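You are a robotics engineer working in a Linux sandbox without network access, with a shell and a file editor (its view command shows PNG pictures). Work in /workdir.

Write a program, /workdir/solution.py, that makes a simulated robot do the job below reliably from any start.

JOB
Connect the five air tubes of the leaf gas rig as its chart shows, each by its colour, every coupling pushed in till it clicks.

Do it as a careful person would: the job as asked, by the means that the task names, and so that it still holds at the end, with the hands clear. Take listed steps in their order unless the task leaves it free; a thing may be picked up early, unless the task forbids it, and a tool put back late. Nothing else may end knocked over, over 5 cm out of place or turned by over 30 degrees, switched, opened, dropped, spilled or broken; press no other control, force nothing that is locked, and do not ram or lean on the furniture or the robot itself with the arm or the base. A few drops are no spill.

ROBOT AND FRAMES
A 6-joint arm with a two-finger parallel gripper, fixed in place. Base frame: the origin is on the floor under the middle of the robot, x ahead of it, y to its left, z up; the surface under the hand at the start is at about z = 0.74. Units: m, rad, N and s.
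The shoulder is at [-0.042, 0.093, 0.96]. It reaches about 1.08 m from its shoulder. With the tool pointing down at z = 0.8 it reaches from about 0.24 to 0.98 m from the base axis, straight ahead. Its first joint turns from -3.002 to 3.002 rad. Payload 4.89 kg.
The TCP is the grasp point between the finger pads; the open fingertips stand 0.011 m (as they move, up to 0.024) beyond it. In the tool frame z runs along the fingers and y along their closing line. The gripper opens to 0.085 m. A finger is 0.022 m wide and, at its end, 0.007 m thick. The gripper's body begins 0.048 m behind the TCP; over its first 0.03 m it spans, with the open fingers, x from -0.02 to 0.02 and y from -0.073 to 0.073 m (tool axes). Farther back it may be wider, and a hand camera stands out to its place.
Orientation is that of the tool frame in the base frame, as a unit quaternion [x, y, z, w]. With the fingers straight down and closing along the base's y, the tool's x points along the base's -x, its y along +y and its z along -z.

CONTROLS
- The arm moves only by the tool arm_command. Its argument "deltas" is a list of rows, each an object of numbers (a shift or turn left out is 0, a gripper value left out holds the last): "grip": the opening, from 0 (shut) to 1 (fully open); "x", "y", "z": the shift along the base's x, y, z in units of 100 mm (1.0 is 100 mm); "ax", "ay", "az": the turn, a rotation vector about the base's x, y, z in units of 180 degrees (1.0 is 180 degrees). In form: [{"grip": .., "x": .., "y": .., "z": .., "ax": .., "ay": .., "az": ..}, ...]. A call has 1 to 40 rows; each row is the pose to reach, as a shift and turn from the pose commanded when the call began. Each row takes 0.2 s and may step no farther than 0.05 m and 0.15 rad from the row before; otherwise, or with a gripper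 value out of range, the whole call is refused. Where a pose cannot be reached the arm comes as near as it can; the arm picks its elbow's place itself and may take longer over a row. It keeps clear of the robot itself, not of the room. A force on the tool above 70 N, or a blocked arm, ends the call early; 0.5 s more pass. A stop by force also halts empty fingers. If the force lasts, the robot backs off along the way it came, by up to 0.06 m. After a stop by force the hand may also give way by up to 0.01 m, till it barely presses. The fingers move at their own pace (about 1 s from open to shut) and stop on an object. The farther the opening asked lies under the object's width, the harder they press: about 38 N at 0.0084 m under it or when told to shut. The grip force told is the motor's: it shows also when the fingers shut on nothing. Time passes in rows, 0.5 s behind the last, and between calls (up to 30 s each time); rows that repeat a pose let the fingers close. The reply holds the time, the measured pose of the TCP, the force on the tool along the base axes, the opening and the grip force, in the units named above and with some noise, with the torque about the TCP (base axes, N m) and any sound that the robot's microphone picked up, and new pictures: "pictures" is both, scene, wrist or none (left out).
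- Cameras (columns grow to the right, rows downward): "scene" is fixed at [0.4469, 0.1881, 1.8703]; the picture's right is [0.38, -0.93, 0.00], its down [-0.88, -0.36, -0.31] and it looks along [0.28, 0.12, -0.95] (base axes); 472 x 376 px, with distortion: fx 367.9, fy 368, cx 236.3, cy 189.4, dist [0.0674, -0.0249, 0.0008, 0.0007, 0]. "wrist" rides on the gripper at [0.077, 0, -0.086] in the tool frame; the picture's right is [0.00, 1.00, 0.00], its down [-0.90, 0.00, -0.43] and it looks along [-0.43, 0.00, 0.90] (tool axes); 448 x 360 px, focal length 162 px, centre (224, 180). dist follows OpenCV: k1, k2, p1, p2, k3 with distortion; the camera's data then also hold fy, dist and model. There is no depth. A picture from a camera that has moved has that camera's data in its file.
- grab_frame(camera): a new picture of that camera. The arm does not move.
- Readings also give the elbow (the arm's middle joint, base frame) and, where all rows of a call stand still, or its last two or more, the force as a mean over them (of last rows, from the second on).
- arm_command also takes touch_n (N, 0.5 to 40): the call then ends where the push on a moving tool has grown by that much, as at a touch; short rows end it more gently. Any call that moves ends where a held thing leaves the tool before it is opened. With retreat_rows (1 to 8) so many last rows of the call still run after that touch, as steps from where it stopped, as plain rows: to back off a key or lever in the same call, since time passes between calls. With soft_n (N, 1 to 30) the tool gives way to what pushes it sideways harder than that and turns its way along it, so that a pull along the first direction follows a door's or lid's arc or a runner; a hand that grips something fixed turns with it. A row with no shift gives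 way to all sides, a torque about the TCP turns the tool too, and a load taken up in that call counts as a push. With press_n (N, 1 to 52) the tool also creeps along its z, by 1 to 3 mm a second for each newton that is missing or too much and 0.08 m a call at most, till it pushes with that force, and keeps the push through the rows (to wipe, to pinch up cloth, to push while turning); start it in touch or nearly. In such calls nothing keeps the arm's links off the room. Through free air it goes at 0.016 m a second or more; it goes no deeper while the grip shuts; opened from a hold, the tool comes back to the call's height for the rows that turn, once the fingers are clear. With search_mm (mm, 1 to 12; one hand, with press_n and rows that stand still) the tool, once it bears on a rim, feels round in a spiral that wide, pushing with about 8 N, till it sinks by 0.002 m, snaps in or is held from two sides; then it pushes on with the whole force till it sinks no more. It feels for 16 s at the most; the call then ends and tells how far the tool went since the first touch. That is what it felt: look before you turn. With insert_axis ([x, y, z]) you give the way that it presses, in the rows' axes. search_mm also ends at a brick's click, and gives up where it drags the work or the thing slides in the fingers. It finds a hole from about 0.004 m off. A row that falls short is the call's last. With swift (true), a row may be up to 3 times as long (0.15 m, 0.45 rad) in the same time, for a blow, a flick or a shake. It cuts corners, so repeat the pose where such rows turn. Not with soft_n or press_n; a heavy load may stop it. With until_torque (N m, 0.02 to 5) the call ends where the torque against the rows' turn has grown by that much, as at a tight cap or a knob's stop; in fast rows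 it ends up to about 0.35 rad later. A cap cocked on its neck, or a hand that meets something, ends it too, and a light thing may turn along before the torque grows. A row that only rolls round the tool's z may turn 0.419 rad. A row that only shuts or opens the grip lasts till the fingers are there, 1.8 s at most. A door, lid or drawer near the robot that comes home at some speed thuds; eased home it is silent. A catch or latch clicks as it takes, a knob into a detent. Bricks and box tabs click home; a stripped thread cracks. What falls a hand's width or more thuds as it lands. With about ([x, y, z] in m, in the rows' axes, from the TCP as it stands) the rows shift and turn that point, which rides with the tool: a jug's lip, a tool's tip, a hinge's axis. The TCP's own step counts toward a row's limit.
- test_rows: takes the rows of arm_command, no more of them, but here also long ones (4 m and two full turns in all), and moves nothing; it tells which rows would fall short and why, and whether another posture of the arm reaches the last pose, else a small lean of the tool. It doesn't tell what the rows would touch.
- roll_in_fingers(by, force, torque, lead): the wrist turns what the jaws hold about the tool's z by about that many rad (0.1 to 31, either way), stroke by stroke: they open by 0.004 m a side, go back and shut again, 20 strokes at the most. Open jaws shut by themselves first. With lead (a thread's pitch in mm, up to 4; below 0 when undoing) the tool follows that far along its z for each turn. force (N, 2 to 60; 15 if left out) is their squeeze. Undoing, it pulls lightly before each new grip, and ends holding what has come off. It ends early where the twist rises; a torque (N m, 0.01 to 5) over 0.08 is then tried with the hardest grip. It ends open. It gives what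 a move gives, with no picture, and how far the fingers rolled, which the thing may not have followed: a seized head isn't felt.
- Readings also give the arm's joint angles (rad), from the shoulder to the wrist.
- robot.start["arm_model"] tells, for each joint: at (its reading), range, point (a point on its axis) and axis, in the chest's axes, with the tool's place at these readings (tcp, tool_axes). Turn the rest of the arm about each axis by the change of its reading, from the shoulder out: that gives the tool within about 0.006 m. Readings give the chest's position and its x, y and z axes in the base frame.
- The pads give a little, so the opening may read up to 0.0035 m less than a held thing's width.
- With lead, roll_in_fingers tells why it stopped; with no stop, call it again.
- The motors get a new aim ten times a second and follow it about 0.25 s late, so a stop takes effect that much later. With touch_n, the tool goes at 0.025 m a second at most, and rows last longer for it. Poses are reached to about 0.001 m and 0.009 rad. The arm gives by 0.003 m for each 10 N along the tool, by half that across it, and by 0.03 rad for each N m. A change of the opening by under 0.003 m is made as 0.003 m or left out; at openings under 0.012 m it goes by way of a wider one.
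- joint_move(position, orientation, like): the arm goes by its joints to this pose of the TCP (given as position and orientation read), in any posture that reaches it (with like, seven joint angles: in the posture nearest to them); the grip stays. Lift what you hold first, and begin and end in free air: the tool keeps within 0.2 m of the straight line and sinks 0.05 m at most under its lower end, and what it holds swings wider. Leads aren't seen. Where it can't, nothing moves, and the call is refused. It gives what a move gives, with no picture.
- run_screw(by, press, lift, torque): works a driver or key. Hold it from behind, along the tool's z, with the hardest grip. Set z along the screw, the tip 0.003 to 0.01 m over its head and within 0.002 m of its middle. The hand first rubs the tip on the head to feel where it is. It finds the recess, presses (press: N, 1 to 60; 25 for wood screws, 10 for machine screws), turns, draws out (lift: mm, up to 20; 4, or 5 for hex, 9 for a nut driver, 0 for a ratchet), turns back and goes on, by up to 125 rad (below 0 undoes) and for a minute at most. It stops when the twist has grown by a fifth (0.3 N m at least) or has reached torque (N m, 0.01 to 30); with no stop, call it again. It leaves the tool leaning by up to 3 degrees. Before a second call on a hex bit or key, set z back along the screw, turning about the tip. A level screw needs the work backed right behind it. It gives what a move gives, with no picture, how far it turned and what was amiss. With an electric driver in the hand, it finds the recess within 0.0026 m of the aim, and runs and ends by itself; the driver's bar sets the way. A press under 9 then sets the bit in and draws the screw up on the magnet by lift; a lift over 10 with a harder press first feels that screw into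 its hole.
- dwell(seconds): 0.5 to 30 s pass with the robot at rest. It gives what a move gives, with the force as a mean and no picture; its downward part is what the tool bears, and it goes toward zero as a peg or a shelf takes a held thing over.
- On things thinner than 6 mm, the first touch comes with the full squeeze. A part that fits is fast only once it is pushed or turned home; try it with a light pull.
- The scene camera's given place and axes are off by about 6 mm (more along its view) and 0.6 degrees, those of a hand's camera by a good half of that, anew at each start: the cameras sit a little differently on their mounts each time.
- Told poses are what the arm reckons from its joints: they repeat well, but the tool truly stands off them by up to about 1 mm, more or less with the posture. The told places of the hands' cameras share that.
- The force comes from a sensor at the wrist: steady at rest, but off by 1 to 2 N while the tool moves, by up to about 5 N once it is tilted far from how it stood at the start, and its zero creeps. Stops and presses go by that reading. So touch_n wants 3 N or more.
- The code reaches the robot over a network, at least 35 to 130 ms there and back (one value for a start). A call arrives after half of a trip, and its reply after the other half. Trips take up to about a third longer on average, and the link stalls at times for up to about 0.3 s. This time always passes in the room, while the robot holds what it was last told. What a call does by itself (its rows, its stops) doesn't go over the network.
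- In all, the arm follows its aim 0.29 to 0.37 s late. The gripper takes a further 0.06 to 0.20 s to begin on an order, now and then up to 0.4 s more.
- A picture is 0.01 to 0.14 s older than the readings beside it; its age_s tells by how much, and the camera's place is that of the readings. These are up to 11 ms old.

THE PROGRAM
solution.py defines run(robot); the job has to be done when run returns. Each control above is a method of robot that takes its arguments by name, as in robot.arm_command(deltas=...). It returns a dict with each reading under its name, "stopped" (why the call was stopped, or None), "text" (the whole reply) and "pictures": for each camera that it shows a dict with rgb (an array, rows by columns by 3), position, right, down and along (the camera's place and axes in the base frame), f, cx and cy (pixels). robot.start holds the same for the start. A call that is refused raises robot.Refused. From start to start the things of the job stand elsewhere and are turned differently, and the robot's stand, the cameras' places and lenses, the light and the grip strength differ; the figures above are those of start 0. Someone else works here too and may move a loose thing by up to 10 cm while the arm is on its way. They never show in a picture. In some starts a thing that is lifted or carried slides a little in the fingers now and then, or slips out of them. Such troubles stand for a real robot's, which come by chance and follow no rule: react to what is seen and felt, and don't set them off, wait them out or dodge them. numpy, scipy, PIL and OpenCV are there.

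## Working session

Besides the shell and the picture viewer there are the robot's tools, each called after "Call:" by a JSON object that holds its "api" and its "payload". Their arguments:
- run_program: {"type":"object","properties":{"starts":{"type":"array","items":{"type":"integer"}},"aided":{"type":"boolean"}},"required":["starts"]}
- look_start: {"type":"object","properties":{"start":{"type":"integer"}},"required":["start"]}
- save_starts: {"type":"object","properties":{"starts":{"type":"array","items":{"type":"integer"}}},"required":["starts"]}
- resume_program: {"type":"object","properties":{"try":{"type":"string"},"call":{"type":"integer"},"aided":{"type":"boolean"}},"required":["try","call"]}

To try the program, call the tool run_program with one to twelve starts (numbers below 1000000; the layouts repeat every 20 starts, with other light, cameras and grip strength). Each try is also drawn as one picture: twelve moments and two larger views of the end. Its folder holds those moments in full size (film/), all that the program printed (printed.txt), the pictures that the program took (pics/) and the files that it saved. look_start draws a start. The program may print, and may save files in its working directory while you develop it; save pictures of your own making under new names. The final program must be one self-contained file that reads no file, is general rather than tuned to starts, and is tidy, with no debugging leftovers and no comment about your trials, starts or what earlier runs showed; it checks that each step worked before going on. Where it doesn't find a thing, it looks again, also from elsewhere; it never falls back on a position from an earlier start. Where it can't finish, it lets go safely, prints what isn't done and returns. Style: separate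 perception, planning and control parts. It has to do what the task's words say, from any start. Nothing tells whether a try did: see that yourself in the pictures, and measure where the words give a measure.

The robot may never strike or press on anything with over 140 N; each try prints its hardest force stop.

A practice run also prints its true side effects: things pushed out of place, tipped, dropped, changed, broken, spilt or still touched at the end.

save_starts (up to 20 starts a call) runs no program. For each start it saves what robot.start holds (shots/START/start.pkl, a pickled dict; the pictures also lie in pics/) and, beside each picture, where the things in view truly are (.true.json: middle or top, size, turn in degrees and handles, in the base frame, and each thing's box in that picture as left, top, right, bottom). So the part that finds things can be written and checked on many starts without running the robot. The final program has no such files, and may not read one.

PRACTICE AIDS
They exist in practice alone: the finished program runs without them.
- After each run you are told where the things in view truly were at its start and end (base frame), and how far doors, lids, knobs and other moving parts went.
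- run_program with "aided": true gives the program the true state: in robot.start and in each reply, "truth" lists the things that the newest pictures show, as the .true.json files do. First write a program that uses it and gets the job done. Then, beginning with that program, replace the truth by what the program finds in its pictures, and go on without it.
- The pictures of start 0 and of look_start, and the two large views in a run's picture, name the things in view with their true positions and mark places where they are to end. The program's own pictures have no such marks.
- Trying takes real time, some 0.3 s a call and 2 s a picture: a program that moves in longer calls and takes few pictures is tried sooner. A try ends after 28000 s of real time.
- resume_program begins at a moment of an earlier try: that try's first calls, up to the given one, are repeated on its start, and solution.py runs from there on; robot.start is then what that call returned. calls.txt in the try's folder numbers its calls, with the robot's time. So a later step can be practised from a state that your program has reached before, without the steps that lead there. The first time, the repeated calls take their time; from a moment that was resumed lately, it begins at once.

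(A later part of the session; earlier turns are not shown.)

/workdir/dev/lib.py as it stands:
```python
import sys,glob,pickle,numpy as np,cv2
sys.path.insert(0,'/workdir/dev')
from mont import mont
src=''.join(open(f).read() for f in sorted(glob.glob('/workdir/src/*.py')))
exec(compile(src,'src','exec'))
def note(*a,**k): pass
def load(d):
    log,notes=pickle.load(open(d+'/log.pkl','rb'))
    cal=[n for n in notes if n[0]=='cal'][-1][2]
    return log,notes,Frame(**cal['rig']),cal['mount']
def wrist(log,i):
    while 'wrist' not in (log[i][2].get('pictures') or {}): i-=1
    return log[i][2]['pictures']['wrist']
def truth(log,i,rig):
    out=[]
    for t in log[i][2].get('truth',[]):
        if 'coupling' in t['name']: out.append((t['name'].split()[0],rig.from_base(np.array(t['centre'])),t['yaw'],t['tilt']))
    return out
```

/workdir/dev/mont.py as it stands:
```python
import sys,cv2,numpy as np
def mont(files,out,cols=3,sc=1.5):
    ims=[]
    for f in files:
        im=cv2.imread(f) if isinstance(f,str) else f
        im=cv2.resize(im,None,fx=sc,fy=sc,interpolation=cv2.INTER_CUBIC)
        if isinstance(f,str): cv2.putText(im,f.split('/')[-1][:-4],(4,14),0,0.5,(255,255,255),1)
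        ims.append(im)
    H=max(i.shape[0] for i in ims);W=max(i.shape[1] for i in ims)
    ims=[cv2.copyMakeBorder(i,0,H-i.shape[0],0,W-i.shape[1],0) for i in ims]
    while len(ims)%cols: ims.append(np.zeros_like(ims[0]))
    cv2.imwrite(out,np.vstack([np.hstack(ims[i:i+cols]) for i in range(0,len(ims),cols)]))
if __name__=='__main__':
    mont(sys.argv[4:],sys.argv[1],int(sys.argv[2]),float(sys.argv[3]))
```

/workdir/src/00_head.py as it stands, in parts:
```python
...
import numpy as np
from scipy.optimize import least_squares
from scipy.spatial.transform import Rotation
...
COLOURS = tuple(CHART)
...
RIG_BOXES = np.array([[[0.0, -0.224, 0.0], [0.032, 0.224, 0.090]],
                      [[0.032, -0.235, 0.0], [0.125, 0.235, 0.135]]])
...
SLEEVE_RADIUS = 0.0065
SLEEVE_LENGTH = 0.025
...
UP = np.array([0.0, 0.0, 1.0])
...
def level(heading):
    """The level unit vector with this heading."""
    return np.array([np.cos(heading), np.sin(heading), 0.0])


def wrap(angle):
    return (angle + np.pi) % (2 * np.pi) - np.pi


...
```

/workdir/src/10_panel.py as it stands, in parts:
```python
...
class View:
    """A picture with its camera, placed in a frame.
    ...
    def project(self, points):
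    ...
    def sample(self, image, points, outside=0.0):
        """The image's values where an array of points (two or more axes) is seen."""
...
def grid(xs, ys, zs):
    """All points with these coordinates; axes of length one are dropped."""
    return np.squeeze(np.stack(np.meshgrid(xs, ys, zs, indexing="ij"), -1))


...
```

View /workdir/v/b.png

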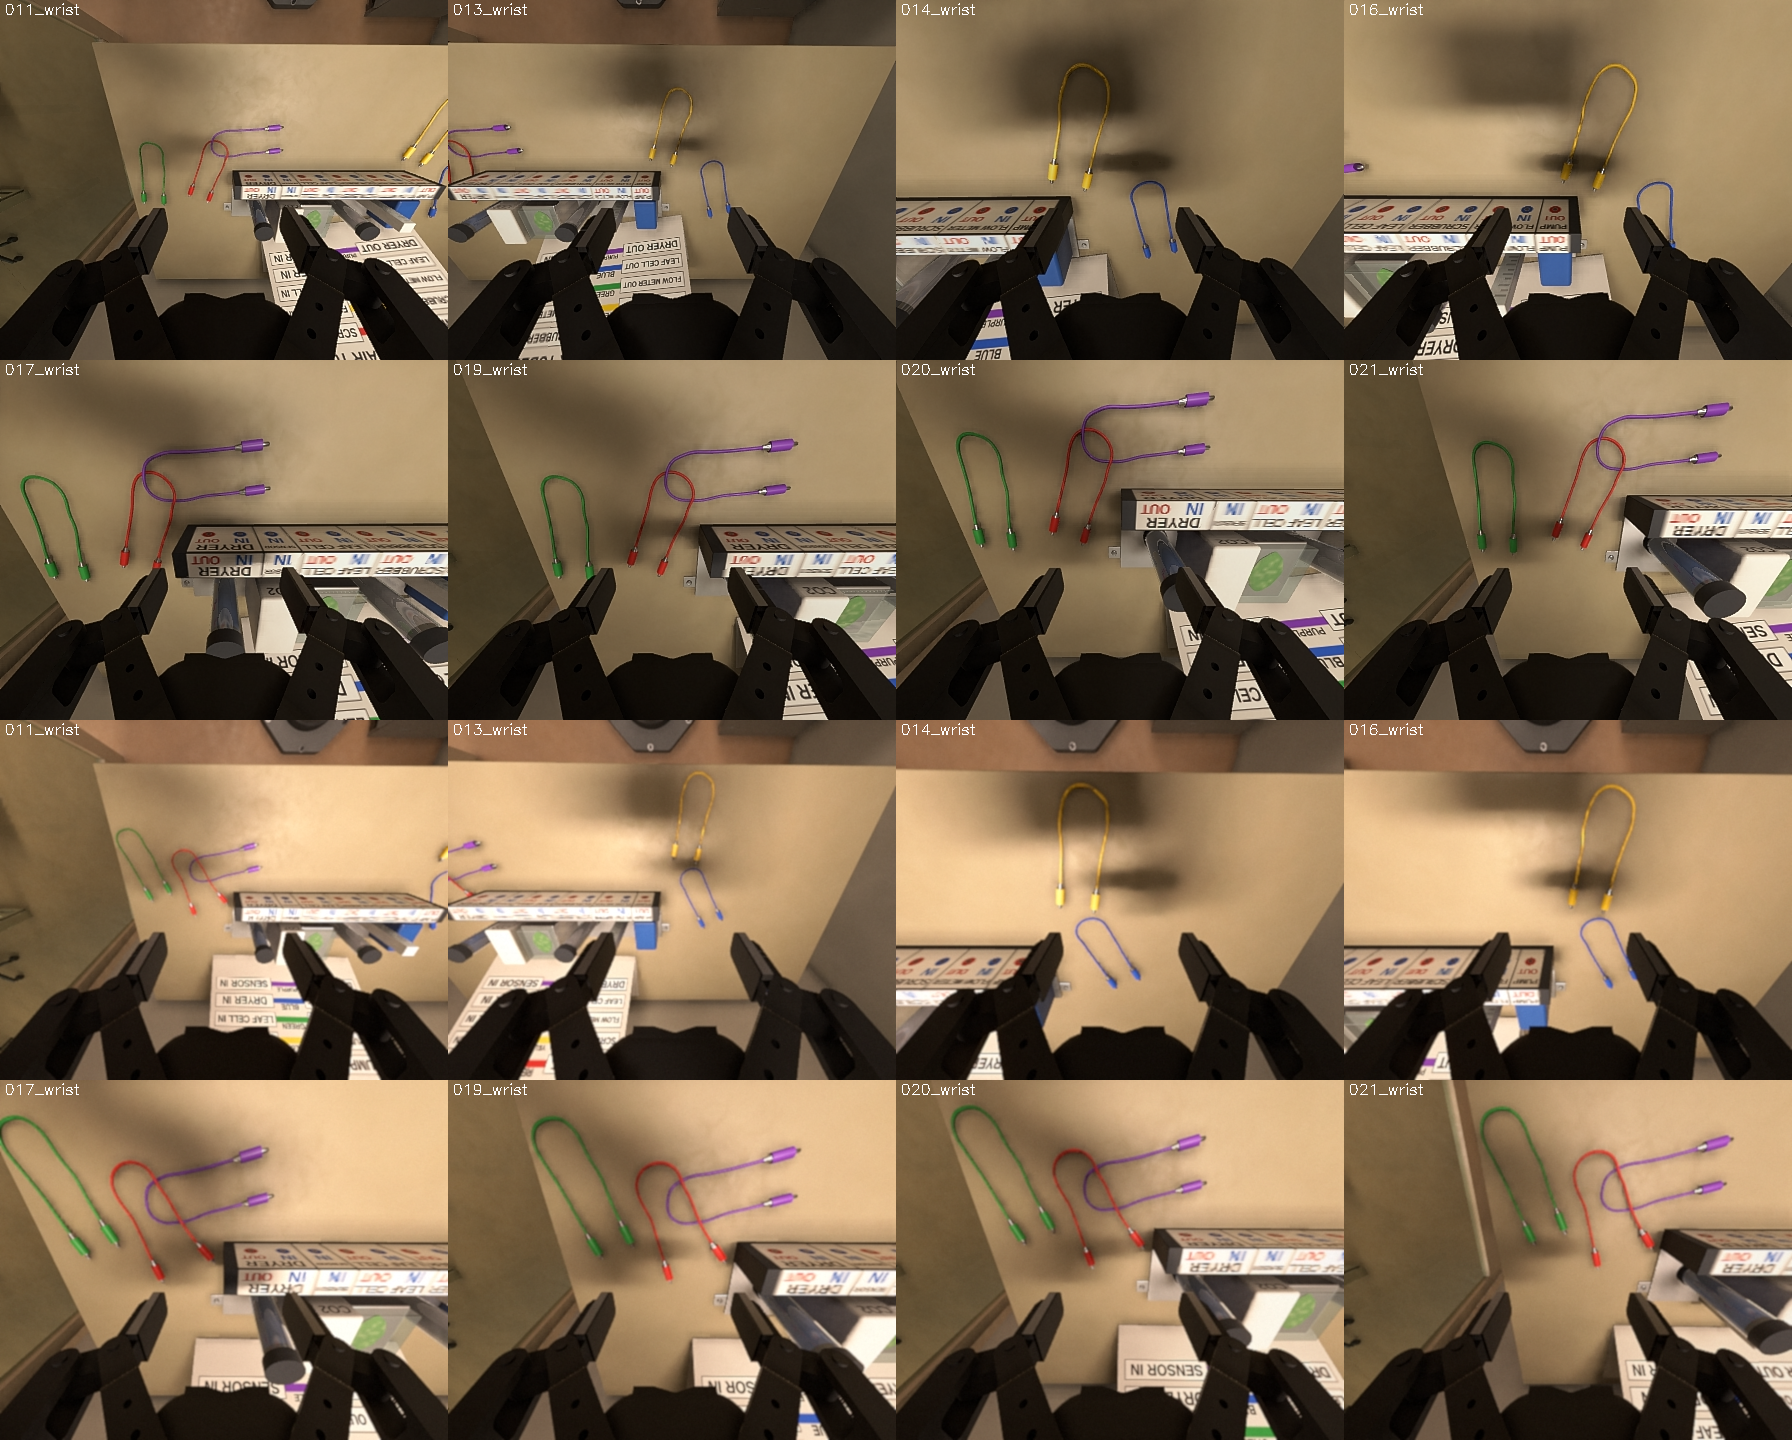

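```bash
cd /workdir && ls runs/004_start0/pics/*wrist.png | wc -l && python3 dev/mont.py v/b.png 4 1 $(ls runs/004_start0/pics/*wrist.png | tail -16)
```

```text
11
```

View /workdir/v/b.png

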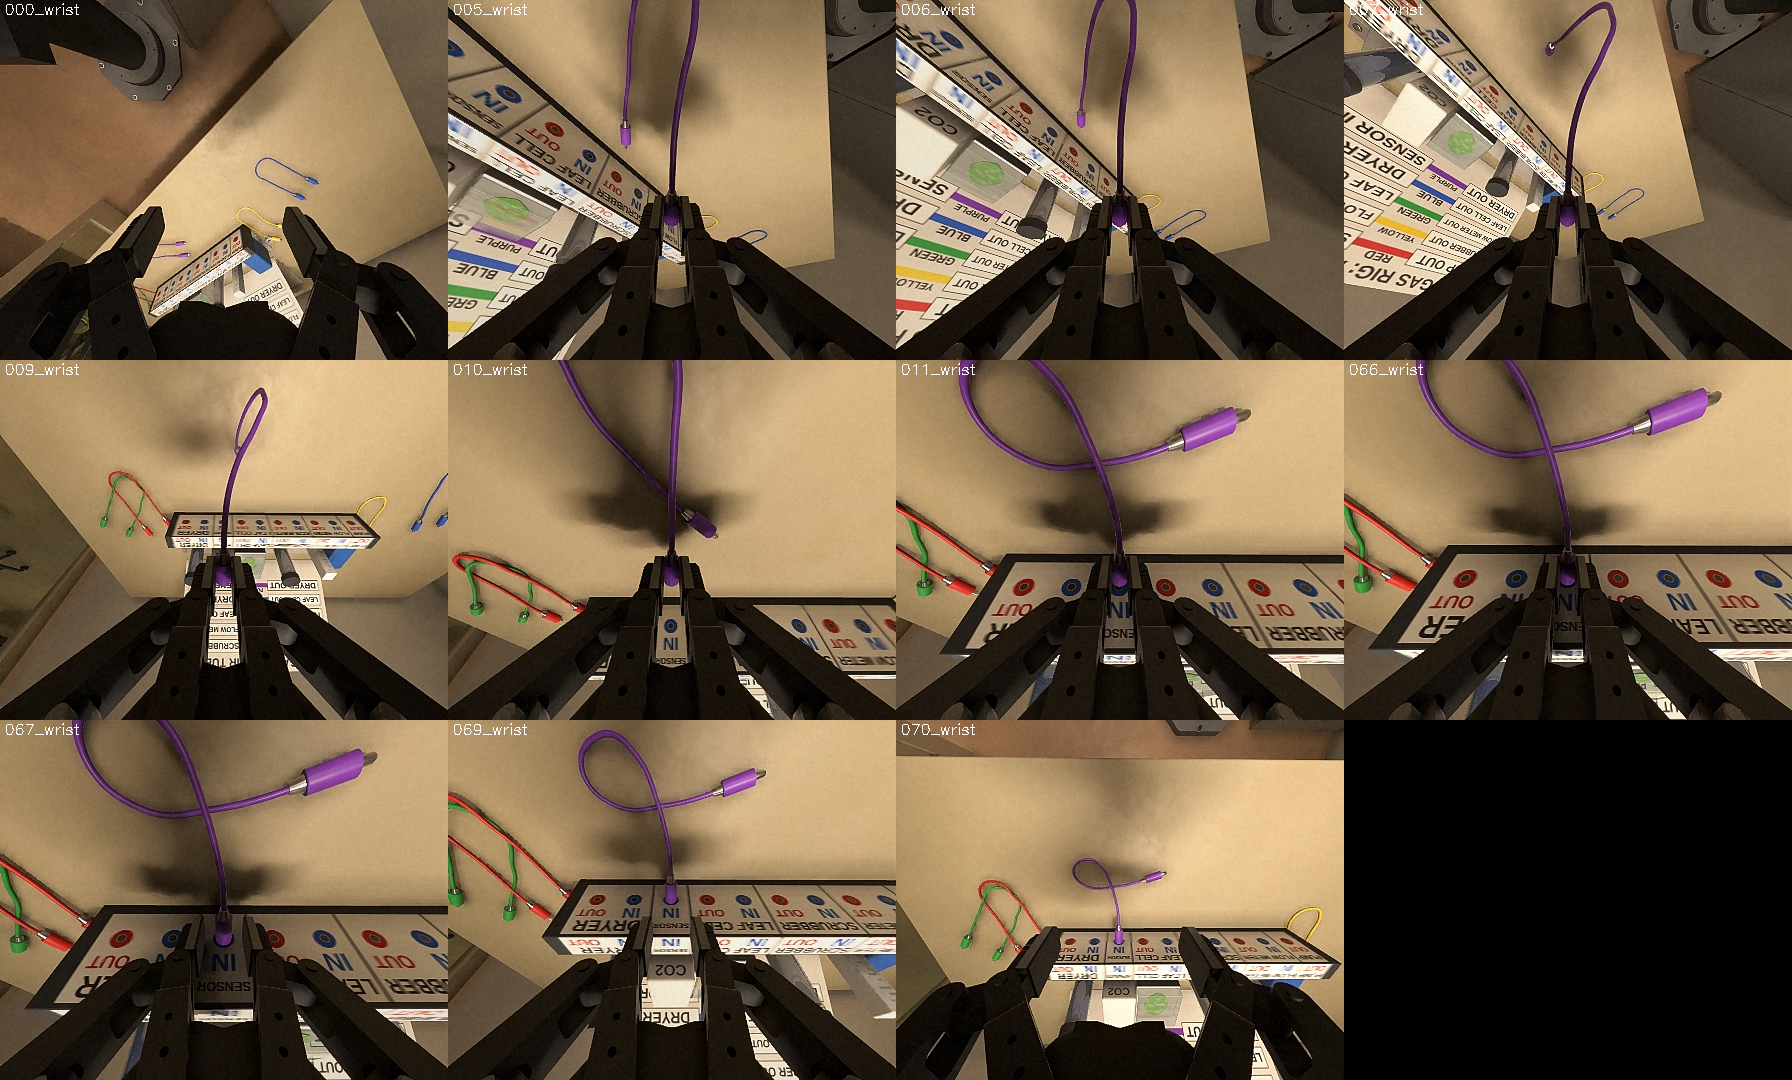

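```bash
cd /workdir && cat > src/20_tubes.py <<'EOF'
# ======================================================================================
# Perception: tubes and couplings
# ======================================================================================

# Each tube's colour, less grey, when the table's colour is taken for grey.
TINTS = np.float32([[0.79, -0.41, -0.38], [0.38, 0.26, -0.64], [-0.38, 0.43, -0.05],
                    [-0.55, -0.24, 0.79], [-0.10, -0.39, 0.49]])
# How much of each tint steel, white or shade may show without being that colour.
FALSE_TINT = np.float32([0.15, 0.20, 0.20, 0.38, 0.20])
FINGER_ROW = 192


@dataclass(frozen=True)
class Coupling:
    """The middle of a coupling's sleeve, and the way that its nozzle points."""
    colour: str
    centre: np.ndarray
    heading: float
    pitch: float = 0.0

    @property
    def axis(self):
        return level(self.heading) * np.cos(self.pitch) + UP * np.sin(self.pitch)

    @property
    def flat(self):
        return abs(self.pitch) < np.radians(7) and self.centre[2] < SLEEVE_RADIUS + 0.003


def box_corners(box):
    return grid(*np.transpose(box)).reshape(-1, 3)


def table_colour(view):
    """The table's usual colour in front of the panel."""
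    colours = view.sample(view.rgb, grid(np.arange(-0.2, -0.02, 0.005), np.arange(-0.2, 0.2, 0.005), 0.0))
    colours = colours[colours.min(-1) > 20].astype(np.float32)
    return np.median(colours / colours.mean(-1, keepdims=True), axis=0)


def tint_of(rgb, ground):
    ratio = rgb / ground * ground.mean(-1, keepdims=True)
    brightness = ratio.mean(-1, keepdims=True)
    return (ratio - brightness) / (brightness + 4)


class Sight(View):
    """A wrist picture sorted into the table and the five colours."""

    def __init__(self, picture, rig, mount, table):
        super().__init__(picture, rig, mount)
        rgb = cv2.GaussianBlur(self.rgb.astype(np.float32), (0, 0), 0.6)
        self.table = np.float32((np.linalg.norm(tint_of(rgb, table), axis=-1) < 0.13) & (rgb.mean(-1) > 25))
        ground = cv2.GaussianBlur(rgb * self.table[..., None], (0, 0), 8) + table
        tint = tint_of(rgb, ground)
        strengths = np.linalg.norm(TINTS, axis=1)
        along = tint @ (TINTS.T / strengths)
        fits = along >= np.maximum(along.max(-1, keepdims=True), 0.9 * np.linalg.norm(tint, axis=-1, keepdims=True))
        self.paint = np.clip((along / strengths - FALSE_TINT) / 0.45, 0, 1) * fits
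        self.any_paint = self.paint.max(-1)
        self.shown = np.zeros(rgb.shape[:2], np.float32)
        self.shown[1:FINGER_ROW, 1:-1] = 1

    def sees(self, points):
        """Whether the points are in the picture, and hidden by neither the fingers nor the rig."""
        seen = self.sample(self.shown, points) > 0.5
        for low, high in RIG_BOXES:
            way = np.where(np.abs(points - self.position) < 1e-9, 1e-9, points - self.position)
            a, b = (low - self.position) / way, (high - self.position) / way
            enters, leaves = np.minimum(a, b).max(-1), np.maximum(a, b).min(-1)
            seen &= ~((enters < leaves) & (enters < 1) & (leaves > 0))
        return seen


def agreed(sights, points, colour=None):
    """How surely all sights that see these points show the colour there, and how many see them."""
    layers = range(len(COLOURS)) if colour is None else [COLOURS.index(colour)]
    least, count = np.ones(points.shape[:-1] + (len(layers),), np.float32), 0
    for sight in sights:
        seen = sight.sees(points)
        paint = np.stack([sight.sample(np.ascontiguousarray(sight.paint[..., k]), points) for k in layers], -1)
        least = np.where(seen[..., None], np.minimum(least, paint), least)
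        count = count + seen
    return least.max(-1) * (count > 0), count


def sleeve_outline(sight, coupling):
    side = np.cross(UP, level(coupling.heading))
    angles = np.linspace(0, 2 * np.pi, 20, endpoint=False)[:, None]
    rim = SLEEVE_RADIUS * (np.cos(angles) * side + np.sin(angles) * np.cross(coupling.axis, side))
    ends = [coupling.centre + way * SLEEVE_LENGTH / 2 * coupling.axis + rim for way in (-1, 1)]
    return sight.project(np.concatenate(ends))


def outside_by(outline, pixels):
    """How far the pixels lie outside the convex hull of the outline; below zero inside."""
    corners = outline[cv2.convexHull(outline.astype(np.float32), returnPoints=False)[:, 0]]
    edges = np.roll(corners, -1, axis=0) - corners
    normals = edges[:, ::-1] * [1, -1] / (np.linalg.norm(edges, axis=1, keepdims=True) + 1e-9)
    return (pixels @ normals.T - (normals * corners).sum(1)).max(1)


def fit_sleeve(sights, guess, spread):
    """Fit a sleeve's outline to the sights, about a guess that is good to within the spread.

    Gives the coupling and the share of its outline that the pictures do not bear out.
    """
    layer = COLOURS.index(guess.colour)
    start = np.r_[guess.centre, guess.heading, guess.pitch]
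    x, misfit = start, 1.0
    for _ in range(2):
        patches = []
        for sight in sights:
            outline = sleeve_outline(sight, Coupling(guess.colour, x[:3], *x[3:]))
            if sight.sees(x[None, None, :3]).all() and np.ptp(outline, axis=0).max() < 80:
                low = np.maximum(outline.min(0) - 5, 0)
                high = np.minimum(outline.max(0) + 6, sight.shown.shape[::-1])
                pixels = np.mgrid[int(low[0]):int(high[0]), int(low[1]):int(high[1])].reshape(2, -1).T
                pixels = pixels[outside_by(outline, pixels) < 4]
                at = pixels[:, 1], pixels[:, 0]
                paint = sight.paint[at][:, layer]
                patches.append((sight, pixels, paint, sight.shown[at] * (1 - sight.any_paint[at] + paint)))
        if not patches:
            return guess, 1.0

        def drawn(x):
            coupling = Coupling(guess.colour, x[:3], *x[3:])
            return np.concatenate([0.5 - 0.5 * np.tanh(outside_by(sleeve_outline(sight, coupling), pixels) / 0.9)
                                   for sight, pixels, _, _ in patches])

        paint, weight = (np.concatenate([patch[k] for patch in patches]) for k in (2, 3))
        x = least_squares(lambda x: np.r_[(drawn(x) - paint) * weight, 0.5 * (x - start) / spread], x,
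                          x_scale=[0.001, 0.001, 0.001, 0.08, 0.08], diff_step=None, loss="soft_l1",
                          f_scale=0.4, max_nfev=15, ftol=1e-3).x
        sleeve = drawn(x)
        misfit = (np.maximum(np.abs(sleeve - paint) - 0.3, 0) * weight).sum() / (0.7 * (sleeve * weight).sum() + 1e-6)
    return Coupling(guess.colour, x[:3], *x[3:]), misfit


def tube_behind(sights, coupling):
    """How surely a tube of the coupling's colour leaves its back end."""
    side = np.cross(UP, level(coupling.heading))
    back, across, up = np.moveaxis(grid(np.arange(0.024, 0.040, 0.002), np.linspace(-0.2, 0.2, 9),
                                        np.linspace(-0.2, 0.2, 7)), -1, 0)[..., None]
    points = coupling.centre + back * (across * side + up * UP - coupling.axis)
    paint, count = agreed(sights, points, coupling.colour)
    return np.where(count > 0, paint, 0.3).mean(0).max()


def find_couplings(sights, colour, low, high, heights=(SLEEVE_RADIUS,)):
    """The couplings of a colour that lie between two corners on the table, the clearest first."""
    step = 0.002
    points = grid(np.arange(low[0], high[0], step), np.arange(low[1], high[1], step), heights)
    points = points.reshape(points.shape[:2] + (-1, 3))
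    paint, count = agreed(sights, points, colour)
    paint = paint * (count >= (2 if len(heights) > 1 else 1))
    bulk = ndimage.gaussian_filter(paint, (2, 2, 0))
    peaks = np.argwhere((bulk > 0.45) & (bulk == ndimage.maximum_filter(bulk, (9, 9, 7))))
    spread = np.array([0.01, 0.01, 0.01, 1.0, 0.5] if len(heights) > 1 else [0.01, 0.01, 0.001, 1.0, 0.05])
    found = []
    for i, j, k in sorted(peaks, key=lambda peak: -bulk[tuple(peak)])[:6]:
        near = np.s_[max(i - 7, 0):i + 8, max(j - 7, 0):j + 8, k]
        offsets = (points[near] - points[i, j, k])[..., :2].reshape(-1, 2)
        longest = np.linalg.eigh(offsets.T * (paint[near] * bulk[near]).ravel() @ offsets)[1][:, 1]
        guess = Coupling(colour, points[i, j, k], np.arctan2(longest[1], longest[0]))
        coupling, misfit = fit_sleeve(sights, guess, spread)
        turned = replace(coupling, heading=coupling.heading + np.pi, pitch=-coupling.pitch)
        coupling = max(coupling, turned, key=lambda c: tube_behind(sights, c))
        note("fit", coupling=coupling, misfit=misfit, bulk=bulk[i, j, k], behind=[tube_behind(sights, c) for c in (coupling, replace(coupling, heading=coupling.heading + np.pi, pitch=-coupling.pitch))])
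        if misfit < 0.3 and all(np.linalg.norm(coupling.centre - c.centre) > 0.011 for _, c in found):
            found.append((misfit, replace(coupling, heading=wrap(coupling.heading))))
    return [coupling for _, coupling in sorted(found, key=lambda pair: pair[0])]


EOF
sed -i 's/^from scipy.optimize import least_squares/from scipy import ndimage\nfrom scipy.optimize import least_squares/' src/00_head.py
cat > dev/t1.py <<'EOF'
from lib import *
import lib,time
COL=np.float32([[0,0,255],[0,220,255],[0,200,0],[255,80,0],[220,0,180]])
def show(s):
    im=(s.paint@COL+s.table[...,None]*60).clip(0,255).astype(np.uint8); return np.vstack([s.rgb[:200,:,::-1],im[:200]])
if __name__=='__main__':
  ims=[]
  for k in (0,2,7,10,14,16,17,19):
    log,notes,rig,mount=load(f'runs/006_start{k}')
    tc=table_colour(View(wrist(log,1),rig,mount)); print(k,tc)
    tops=[n for n in notes if n[0]=='top']
    ims+= [show(Sight(wrist(log,tops[j][1]),rig,mount,tc)) for j in ((0,2) if k!=2 else (1,4))]
  mont(ims[:12],'v/b.png',4,1)
EOF
python3 dev/t1.py
```

```text
0 [1.2257336  1.0276595  0.74663675]
2 [1.1988636 1.0282258 0.7724551]
7 [1.1930116 1.0351759 0.7714286]
10 [1.2356322  1.0098425  0.75435203]
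14 [1.21875    1.021421   0.75850356]
16 [1.2236842 1.0150753 0.7610474]
17 [1.2174658 1.0325342 0.7505943]
19 [1.1933702 1.0418183 0.7641509]
```

View /workdir/v/b.png

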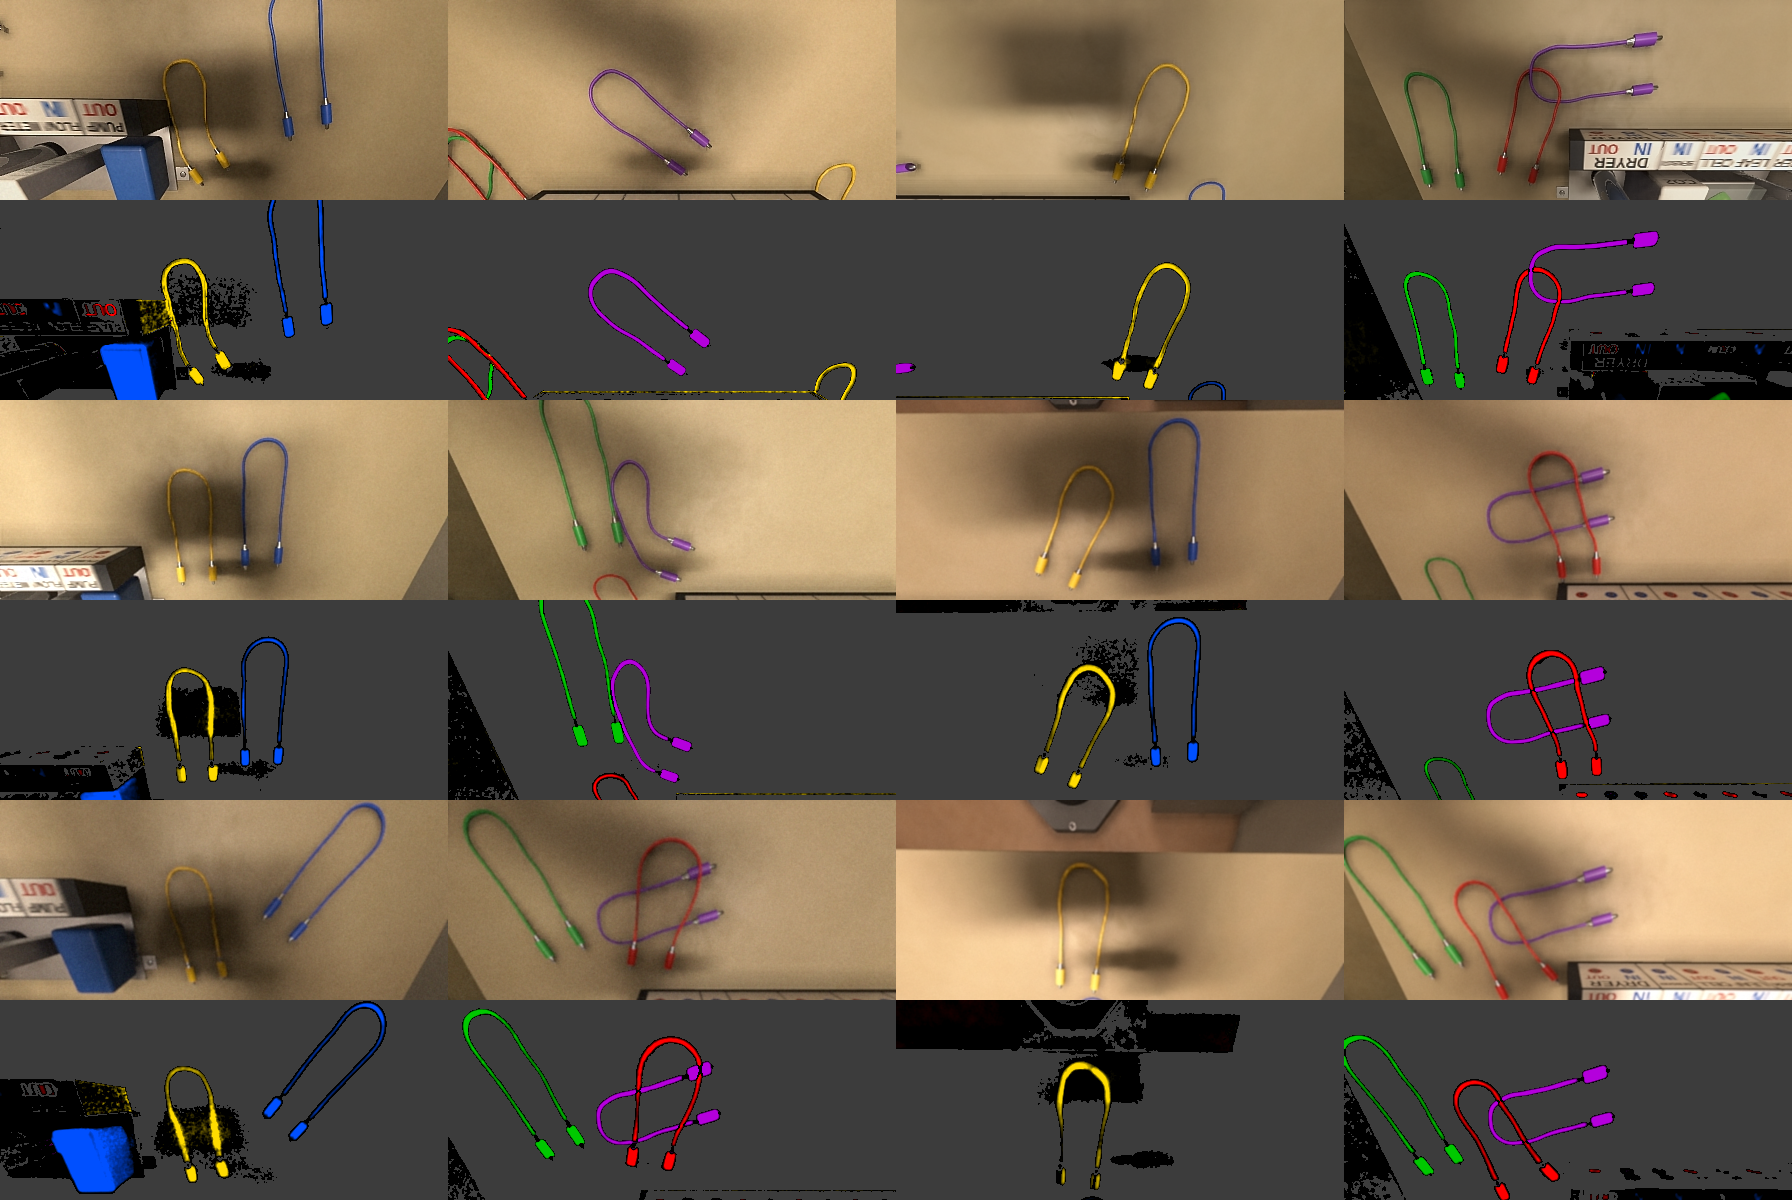

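```bash
cd /workdir && cat > dev/t2.py <<'EOF'
from lib import *
for k in (0,2,14,16,19):
    log,notes,rig,mount=load(f'runs/006_start{k}')
    T=[];Y={c:[] for c in COLOURS}
    for n in notes:
        if n[0] not in('top',): continue
        v=View(wrist(log,n[1]),rig,mount); rgb=cv2.GaussianBlur(v.rgb.astype(np.float32),(0,0),.6)
        P=grid(np.arange(-.2,-.02,.002),np.arange(-.4,.4,.002),0.); px=v.project(P)
        ok=(px[...,1]<190)&(px[...,1]>1)&(px[...,0]>1)&(px[...,0]<446); T.append(v.sample(rgb,P)[ok])
        for c,p,yaw,t in truth(log,n[1],rig):
            q=v.project(p)
            if 3<q[1]<188 and 3<q[0]<444: Y[c].append(rgb[int(q[1])-1:int(q[1])+3,int(q[0])-1:int(q[0])+3].reshape(-1,3).mean(0))
    T=np.concatenate(T); print(k)
    print('  ',[ (g,tuple((np.median(T[abs(T[:,1]-g)<8],0)/np.median(T[abs(T[:,1]-g)<8,1]))[[0,2]].round(2).tolist())) for g in range(30,250,25) if (abs(T[:,1]-g)<8).sum()>50])
    for c in ('yellow','blue','green'): print('  ',c,[tuple(y.astype(int).tolist()) for y in Y[c][:6]])
EOF
python3 dev/t2.py
```

```text
0
   [(30, (2.190000057220459, 0.6499999761581421)), (55, (1.3600000143051147, 0.6899999976158142)), (80, (1.2599999904632568, 0.699999988079071)), (105, (1.2300000190734863, 0.7099999785423279)), (130, (1.2000000476837158, 0.7099999785423279)), (155, (1.190000057220459, 0.7200000286102295)), (180, (1.190000057220459, 0.7300000190734863))]
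   yellow [(171, 126, 19), (163, 119, 15), (214, 160, 20), (99, 67, 6)]
   blue [(59, 79, 138), (46, 65, 114), (62, 88, 157), (69, 96, 169)]
   green [(32, 79, 28), (42, 103, 38), (33, 77, 27)]
2
   [(30, (1.4199999570846558, 0.6000000238418579)), (55, (1.309999942779541, 0.7099999785423279)), (80, (1.2300000190734863, 0.7099999785423279)), (105, (1.2100000381469727, 0.7300000190734863)), (130, (1.1699999570846558, 0.7400000095367432)), (155, (1.1699999570846558, 0.75)), (180, (1.1699999570846558, 0.7599999904632568))]
   yellow [(215, 177, 48), (219, 198, 80), (170, 128, 22), (110, 78, 7)]
   blue []
   green [(42, 103, 40), (47, 114, 45), (30, 73, 26), (37, 90, 34)]
14
   [(30, (3.4100000858306885, 0.6899999976158142)), (55, (1.5499999523162842, 0.7799999713897705)), (80, (1.2599999904632568, 0.7200000286102295)), (105, (1.2300000190734863, 0.7200000286102295)), (130, (1.2000000476837158, 0.7300000190734863)), (155, (1.190000057220459, 0.75))]
   yellow [(100, 70, 8), (162, 119, 20), (171, 127, 19), (94, 65, 10)]
   blue [(57, 72, 126), (47, 60, 107), (67, 88, 158), (71, 93, 169)]
   green [(70, 130, 62), (65, 127, 59), (62, 118, 56), (54, 106, 48), (73, 134, 65), (73, 139, 66)]
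16
   [(55, (1.3899999856948853, 0.6700000166893005)), (80, (1.3799999952316284, 0.7400000095367432)), (105, (1.2899999618530273, 0.7200000286102295)), (130, (1.25, 0.7300000190734863)), (155, (1.2300000190734863, 0.7400000095367432)), (180, (1.2100000381469727, 0.7599999904632568)), (205, (1.2000000476837158, 0.75)), (230, (1.100000023841858, 0.5899999737739563))]
   yellow [(254, 238, 113), (254, 248, 140), (220, 161, 35), (206, 150, 32)]
   blue []
   green [(90, 160, 77), (88, 160, 76), (59, 113, 49), (60, 114, 51), (75, 133, 63), (77, 137, 65)]
19
   [(30, (4.090000152587891, 0.699999988079071)), (55, (1.3700000047683716, 0.6499999761581421)), (80, (1.2799999713897705, 0.7099999785423279)), (105, (1.2000000476837158, 0.699999988079071)), (130, (1.1699999570846558, 0.7099999785423279)), (155, (1.149999976158142, 0.7200000286102295)), (180, (1.1399999856948853, 0.7400000095367432)), (205, (1.1399999856948853, 0.7400000095367432))]
   yellow [(129, 94, 7), (222, 177, 33), (254, 229, 68), (250, 206, 41)]
   blue []
   green []
```

```bash
cd /workdir && python3 - <<'EOF'
import re
p='src/20_tubes.py'; s=open(p).read()
s=s.replace("""        self.paint = np.clip((along / strengths - FALSE_TINT) / 0.45, 0, 1) * fits
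""","""        # Yellow pales in bright light, and the table yellows in shade.
        along[..., COLOURS.index("yellow")] *= np.interp(rgb[..., 1], [70, 170, 215, 245], [0.7, 1.0, 1.4, 2.2])
        self.paint = np.clip((along / strengths - FALSE_TINT) / 0.45, 0, 1) * fits
""")
s=s.replace("np.float32([0.15, 0.20, 0.20, 0.38, 0.20])","np.float32([0.18, 0.24, 0.20, 0.38, 0.20])")
a=s.index("def fit_sleeve"); b=s.index("def tube_behind")
s=s[:a]+'''def fit_sleeve(sights, guess, spread):
    """Fit a sleeve's outline to the sights, about a guess that is good to within the spread.

    Gives the coupling and the share of its outline that the pictures do not bear out.
    """
    layer = COLOURS.index(guess.colour)
    start = np.r_[guess.centre, guess.heading, guess.pitch, 0.0]
    units = np.array([0.001, 0.001, 0.001, 0.08, 0.08, 1.0])

    def posed(x):
        values = start + x * units
        return Coupling(guess.colour, values[:3], *values[3:5])

    def drawn(x):
        """The sleeve's cover of each pixel; the last unknown is how far its colour bleeds."""
        outside = [outside_by(sleeve_outline(sight, posed(x)), pixels) for sight, pixels, _, _ in patches]
        return 0.5 - 0.5 * np.tanh((np.concatenate(outside) - x[5]) / 0.9)

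    def cost(x):
        return np.r_[(drawn(x) - paint) * weight, 0.5 * x * units / np.r_[spread, 0.25]]

    x = np.zeros(6)
    for _ in range(2):
        patches = [sight.patch(sleeve_outline(sight, posed(x)), layer) for sight in sights
                   if sight.sees(posed(x).centre[None, None]).all()]
        if not patches:
            return guess, 1.0
        paint, weight = (np.concatenate([patch[k] for patch in patches]) for k in (2, 3))
        x = least_squares(cost, x, loss="soft_l1", f_scale=0.4, max_nfev=15, ftol=1e-3, diff_step=None).x
    wrong = np.maximum(np.abs(drawn(x) - paint) - 0.3, 0) / 0.7
    return posed(x), wrong @ weight / (drawn(x) @ weight + 1e-6)


'''+s[b:]
s=s.replace('''        return seen


def agreed''','''        return seen

    def patch(self, outline, layer):
        """The pixels in and round an outline, their paint, and how far no other colour covers them."""
        low = np.clip(outline.min(0) - 5, 0, self.shown.shape[::-1]).astype(int)
        high = np.clip(outline.max(0) + 6, low, np.minimum(low + 80, self.shown.shape[::-1])).astype(int)
        pixels = np.mgrid[low[0]:high[0], low[1]:high[1]].reshape(2, -1).T
        pixels = pixels[outside_by(outline, pixels) < 4]
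        at = pixels[:, 1], pixels[:, 0]
        paint = self.paint[at][:, layer]
        others = cv2.dilate(self.any_paint - self.paint[..., layer], np.ones((3, 3)))[at]
        return self, pixels, paint, self.shown[at] * (1 - others)


def agreed''')
open(p,'w').write(s)
EOF
cat > dev/t3.py <<'EOF'
from lib import *
import lib,time
F=[]
lib.note=lambda tag,**k:F.append(k)
for k in (0,2,7,10,14,16,17,19):
    log,notes,rig,mount=load(f'runs/006_start{k}')
    tc=table_colour(View(wrist(log,1),rig,mount))
    tops=[n for n in notes if n[0]=='top']; sv=[n for n in notes if n[0]=='survey']
    for mode,pair in [('top',tops[0:2]),('top',tops[4:6]),('sv',sv[:1]),('sv',sv[1:])]:
        S=[Sight(wrist(log,n[1]),rig,mount,tc) for n in pair]
        T=truth(log,pair[0][1],rig); out=[]; t0=time.time()
        for c in COLOURS:
            tt=[t for t in T if t[0]==c and all(s.sees(t[1][None,None]).all() for s in S)]
            if not tt: continue
            m=np.mean([t[1] for t in tt],0); F.clear()
            found=find_couplings(S,c,m-0.12,m+0.12,np.arange(0.0065,0.04,0.004)) if mode=='top' else find_couplings(S,c,(-.3,-.6),(.3,.6))
            for t in tt:
                f=min(found,key=lambda f:np.linalg.norm(f.centre-t[1]),default=None)
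                if f is None or np.linalg.norm(f.centre-t[1])>.01: out.append(f'{c} MISSED {[(round(q["misfit"],2),round(float(q["bulk"]),2)) for q in F]}'); continue
                q=min(F,key=lambda q:np.linalg.norm(q['coupling'].centre-f.centre))
                e=(f.centre-t[1])*1000; dh=np.degrees(wrap(f.heading+rig.yaw-np.radians(t[2]+90)))
                out.append(f'{c[0]}({e[0]:.1f},{e[1]:.1f},{e[2]:.1f} h{dh:.0f} p{np.degrees(f.pitch):.0f}/{t[3]:.0f} m{q["misfit"]:.2f} b{q["behind"][0]:.1f}/{q["behind"][1]:.1f})')
            out+=[f'{c} EXTRA {f.centre.round(3)}' for f in found if all(np.linalg.norm(f.centre-t[1])>.01 for t in T)]
        print(k,mode,f'{time.time()-t0:.1f}s',' '.join(out))
EOF
python3 dev/t3.py
```

```text
0 top 0.3s y(1.1,-1.0,3.1 h-2 p19/90 m0.03 b0.5/0.0) b(1.9,-1.5,2.6 h1 p-0/90 m0.00 b0.9/0.0) b(1.1,-1.4,2.7 h1 p-2/90 m0.01 b0.7/0.0)
0 top 0.5s r(-0.2,-0.3,1.6 h0 p-20/90 m0.04 b0.6/0.4) r(0.2,-0.8,1.5 h8 p26/88 m0.04 b0.8/0.3) g(1.5,-2.8,0.2 h-3 p-17/90 m0.02 b0.8/0.1) p(2.8,0.6,2.2 h9 p-16/90 m0.05 b0.8/0.7)Traceback (most recent call last):
  File "/workdir/dev/t3.py", line 16, in <module>
    found=find_couplings(S,c,m-0.12,m+0.12,np.arange(0.0065,0.04,0.004)) if mode=='top' else find_couplings(S,c,(-.3,-.6),(.3,.6))
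                                                                                             ~~~~~~~~~~~~~~^^^^^^^^^^^^^^^^^^^^^^^
  File "src", line 413, in find_couplings
  File "src", line 342, in agreed
  File "src", line 317, in sees
  File "src", line 159, in sample
cv2.error: OpenCV(4.12.0) /io/opencv/modules/imgproc/src/imgwarp.cpp:1713: error: (-215:Assertion failed) dst.cols < SHRT_MAX && dst.rows < SHRT_MAX && src.cols < SHRT_MAX && src.rows < SHRT_MAX in function 'remap'
```

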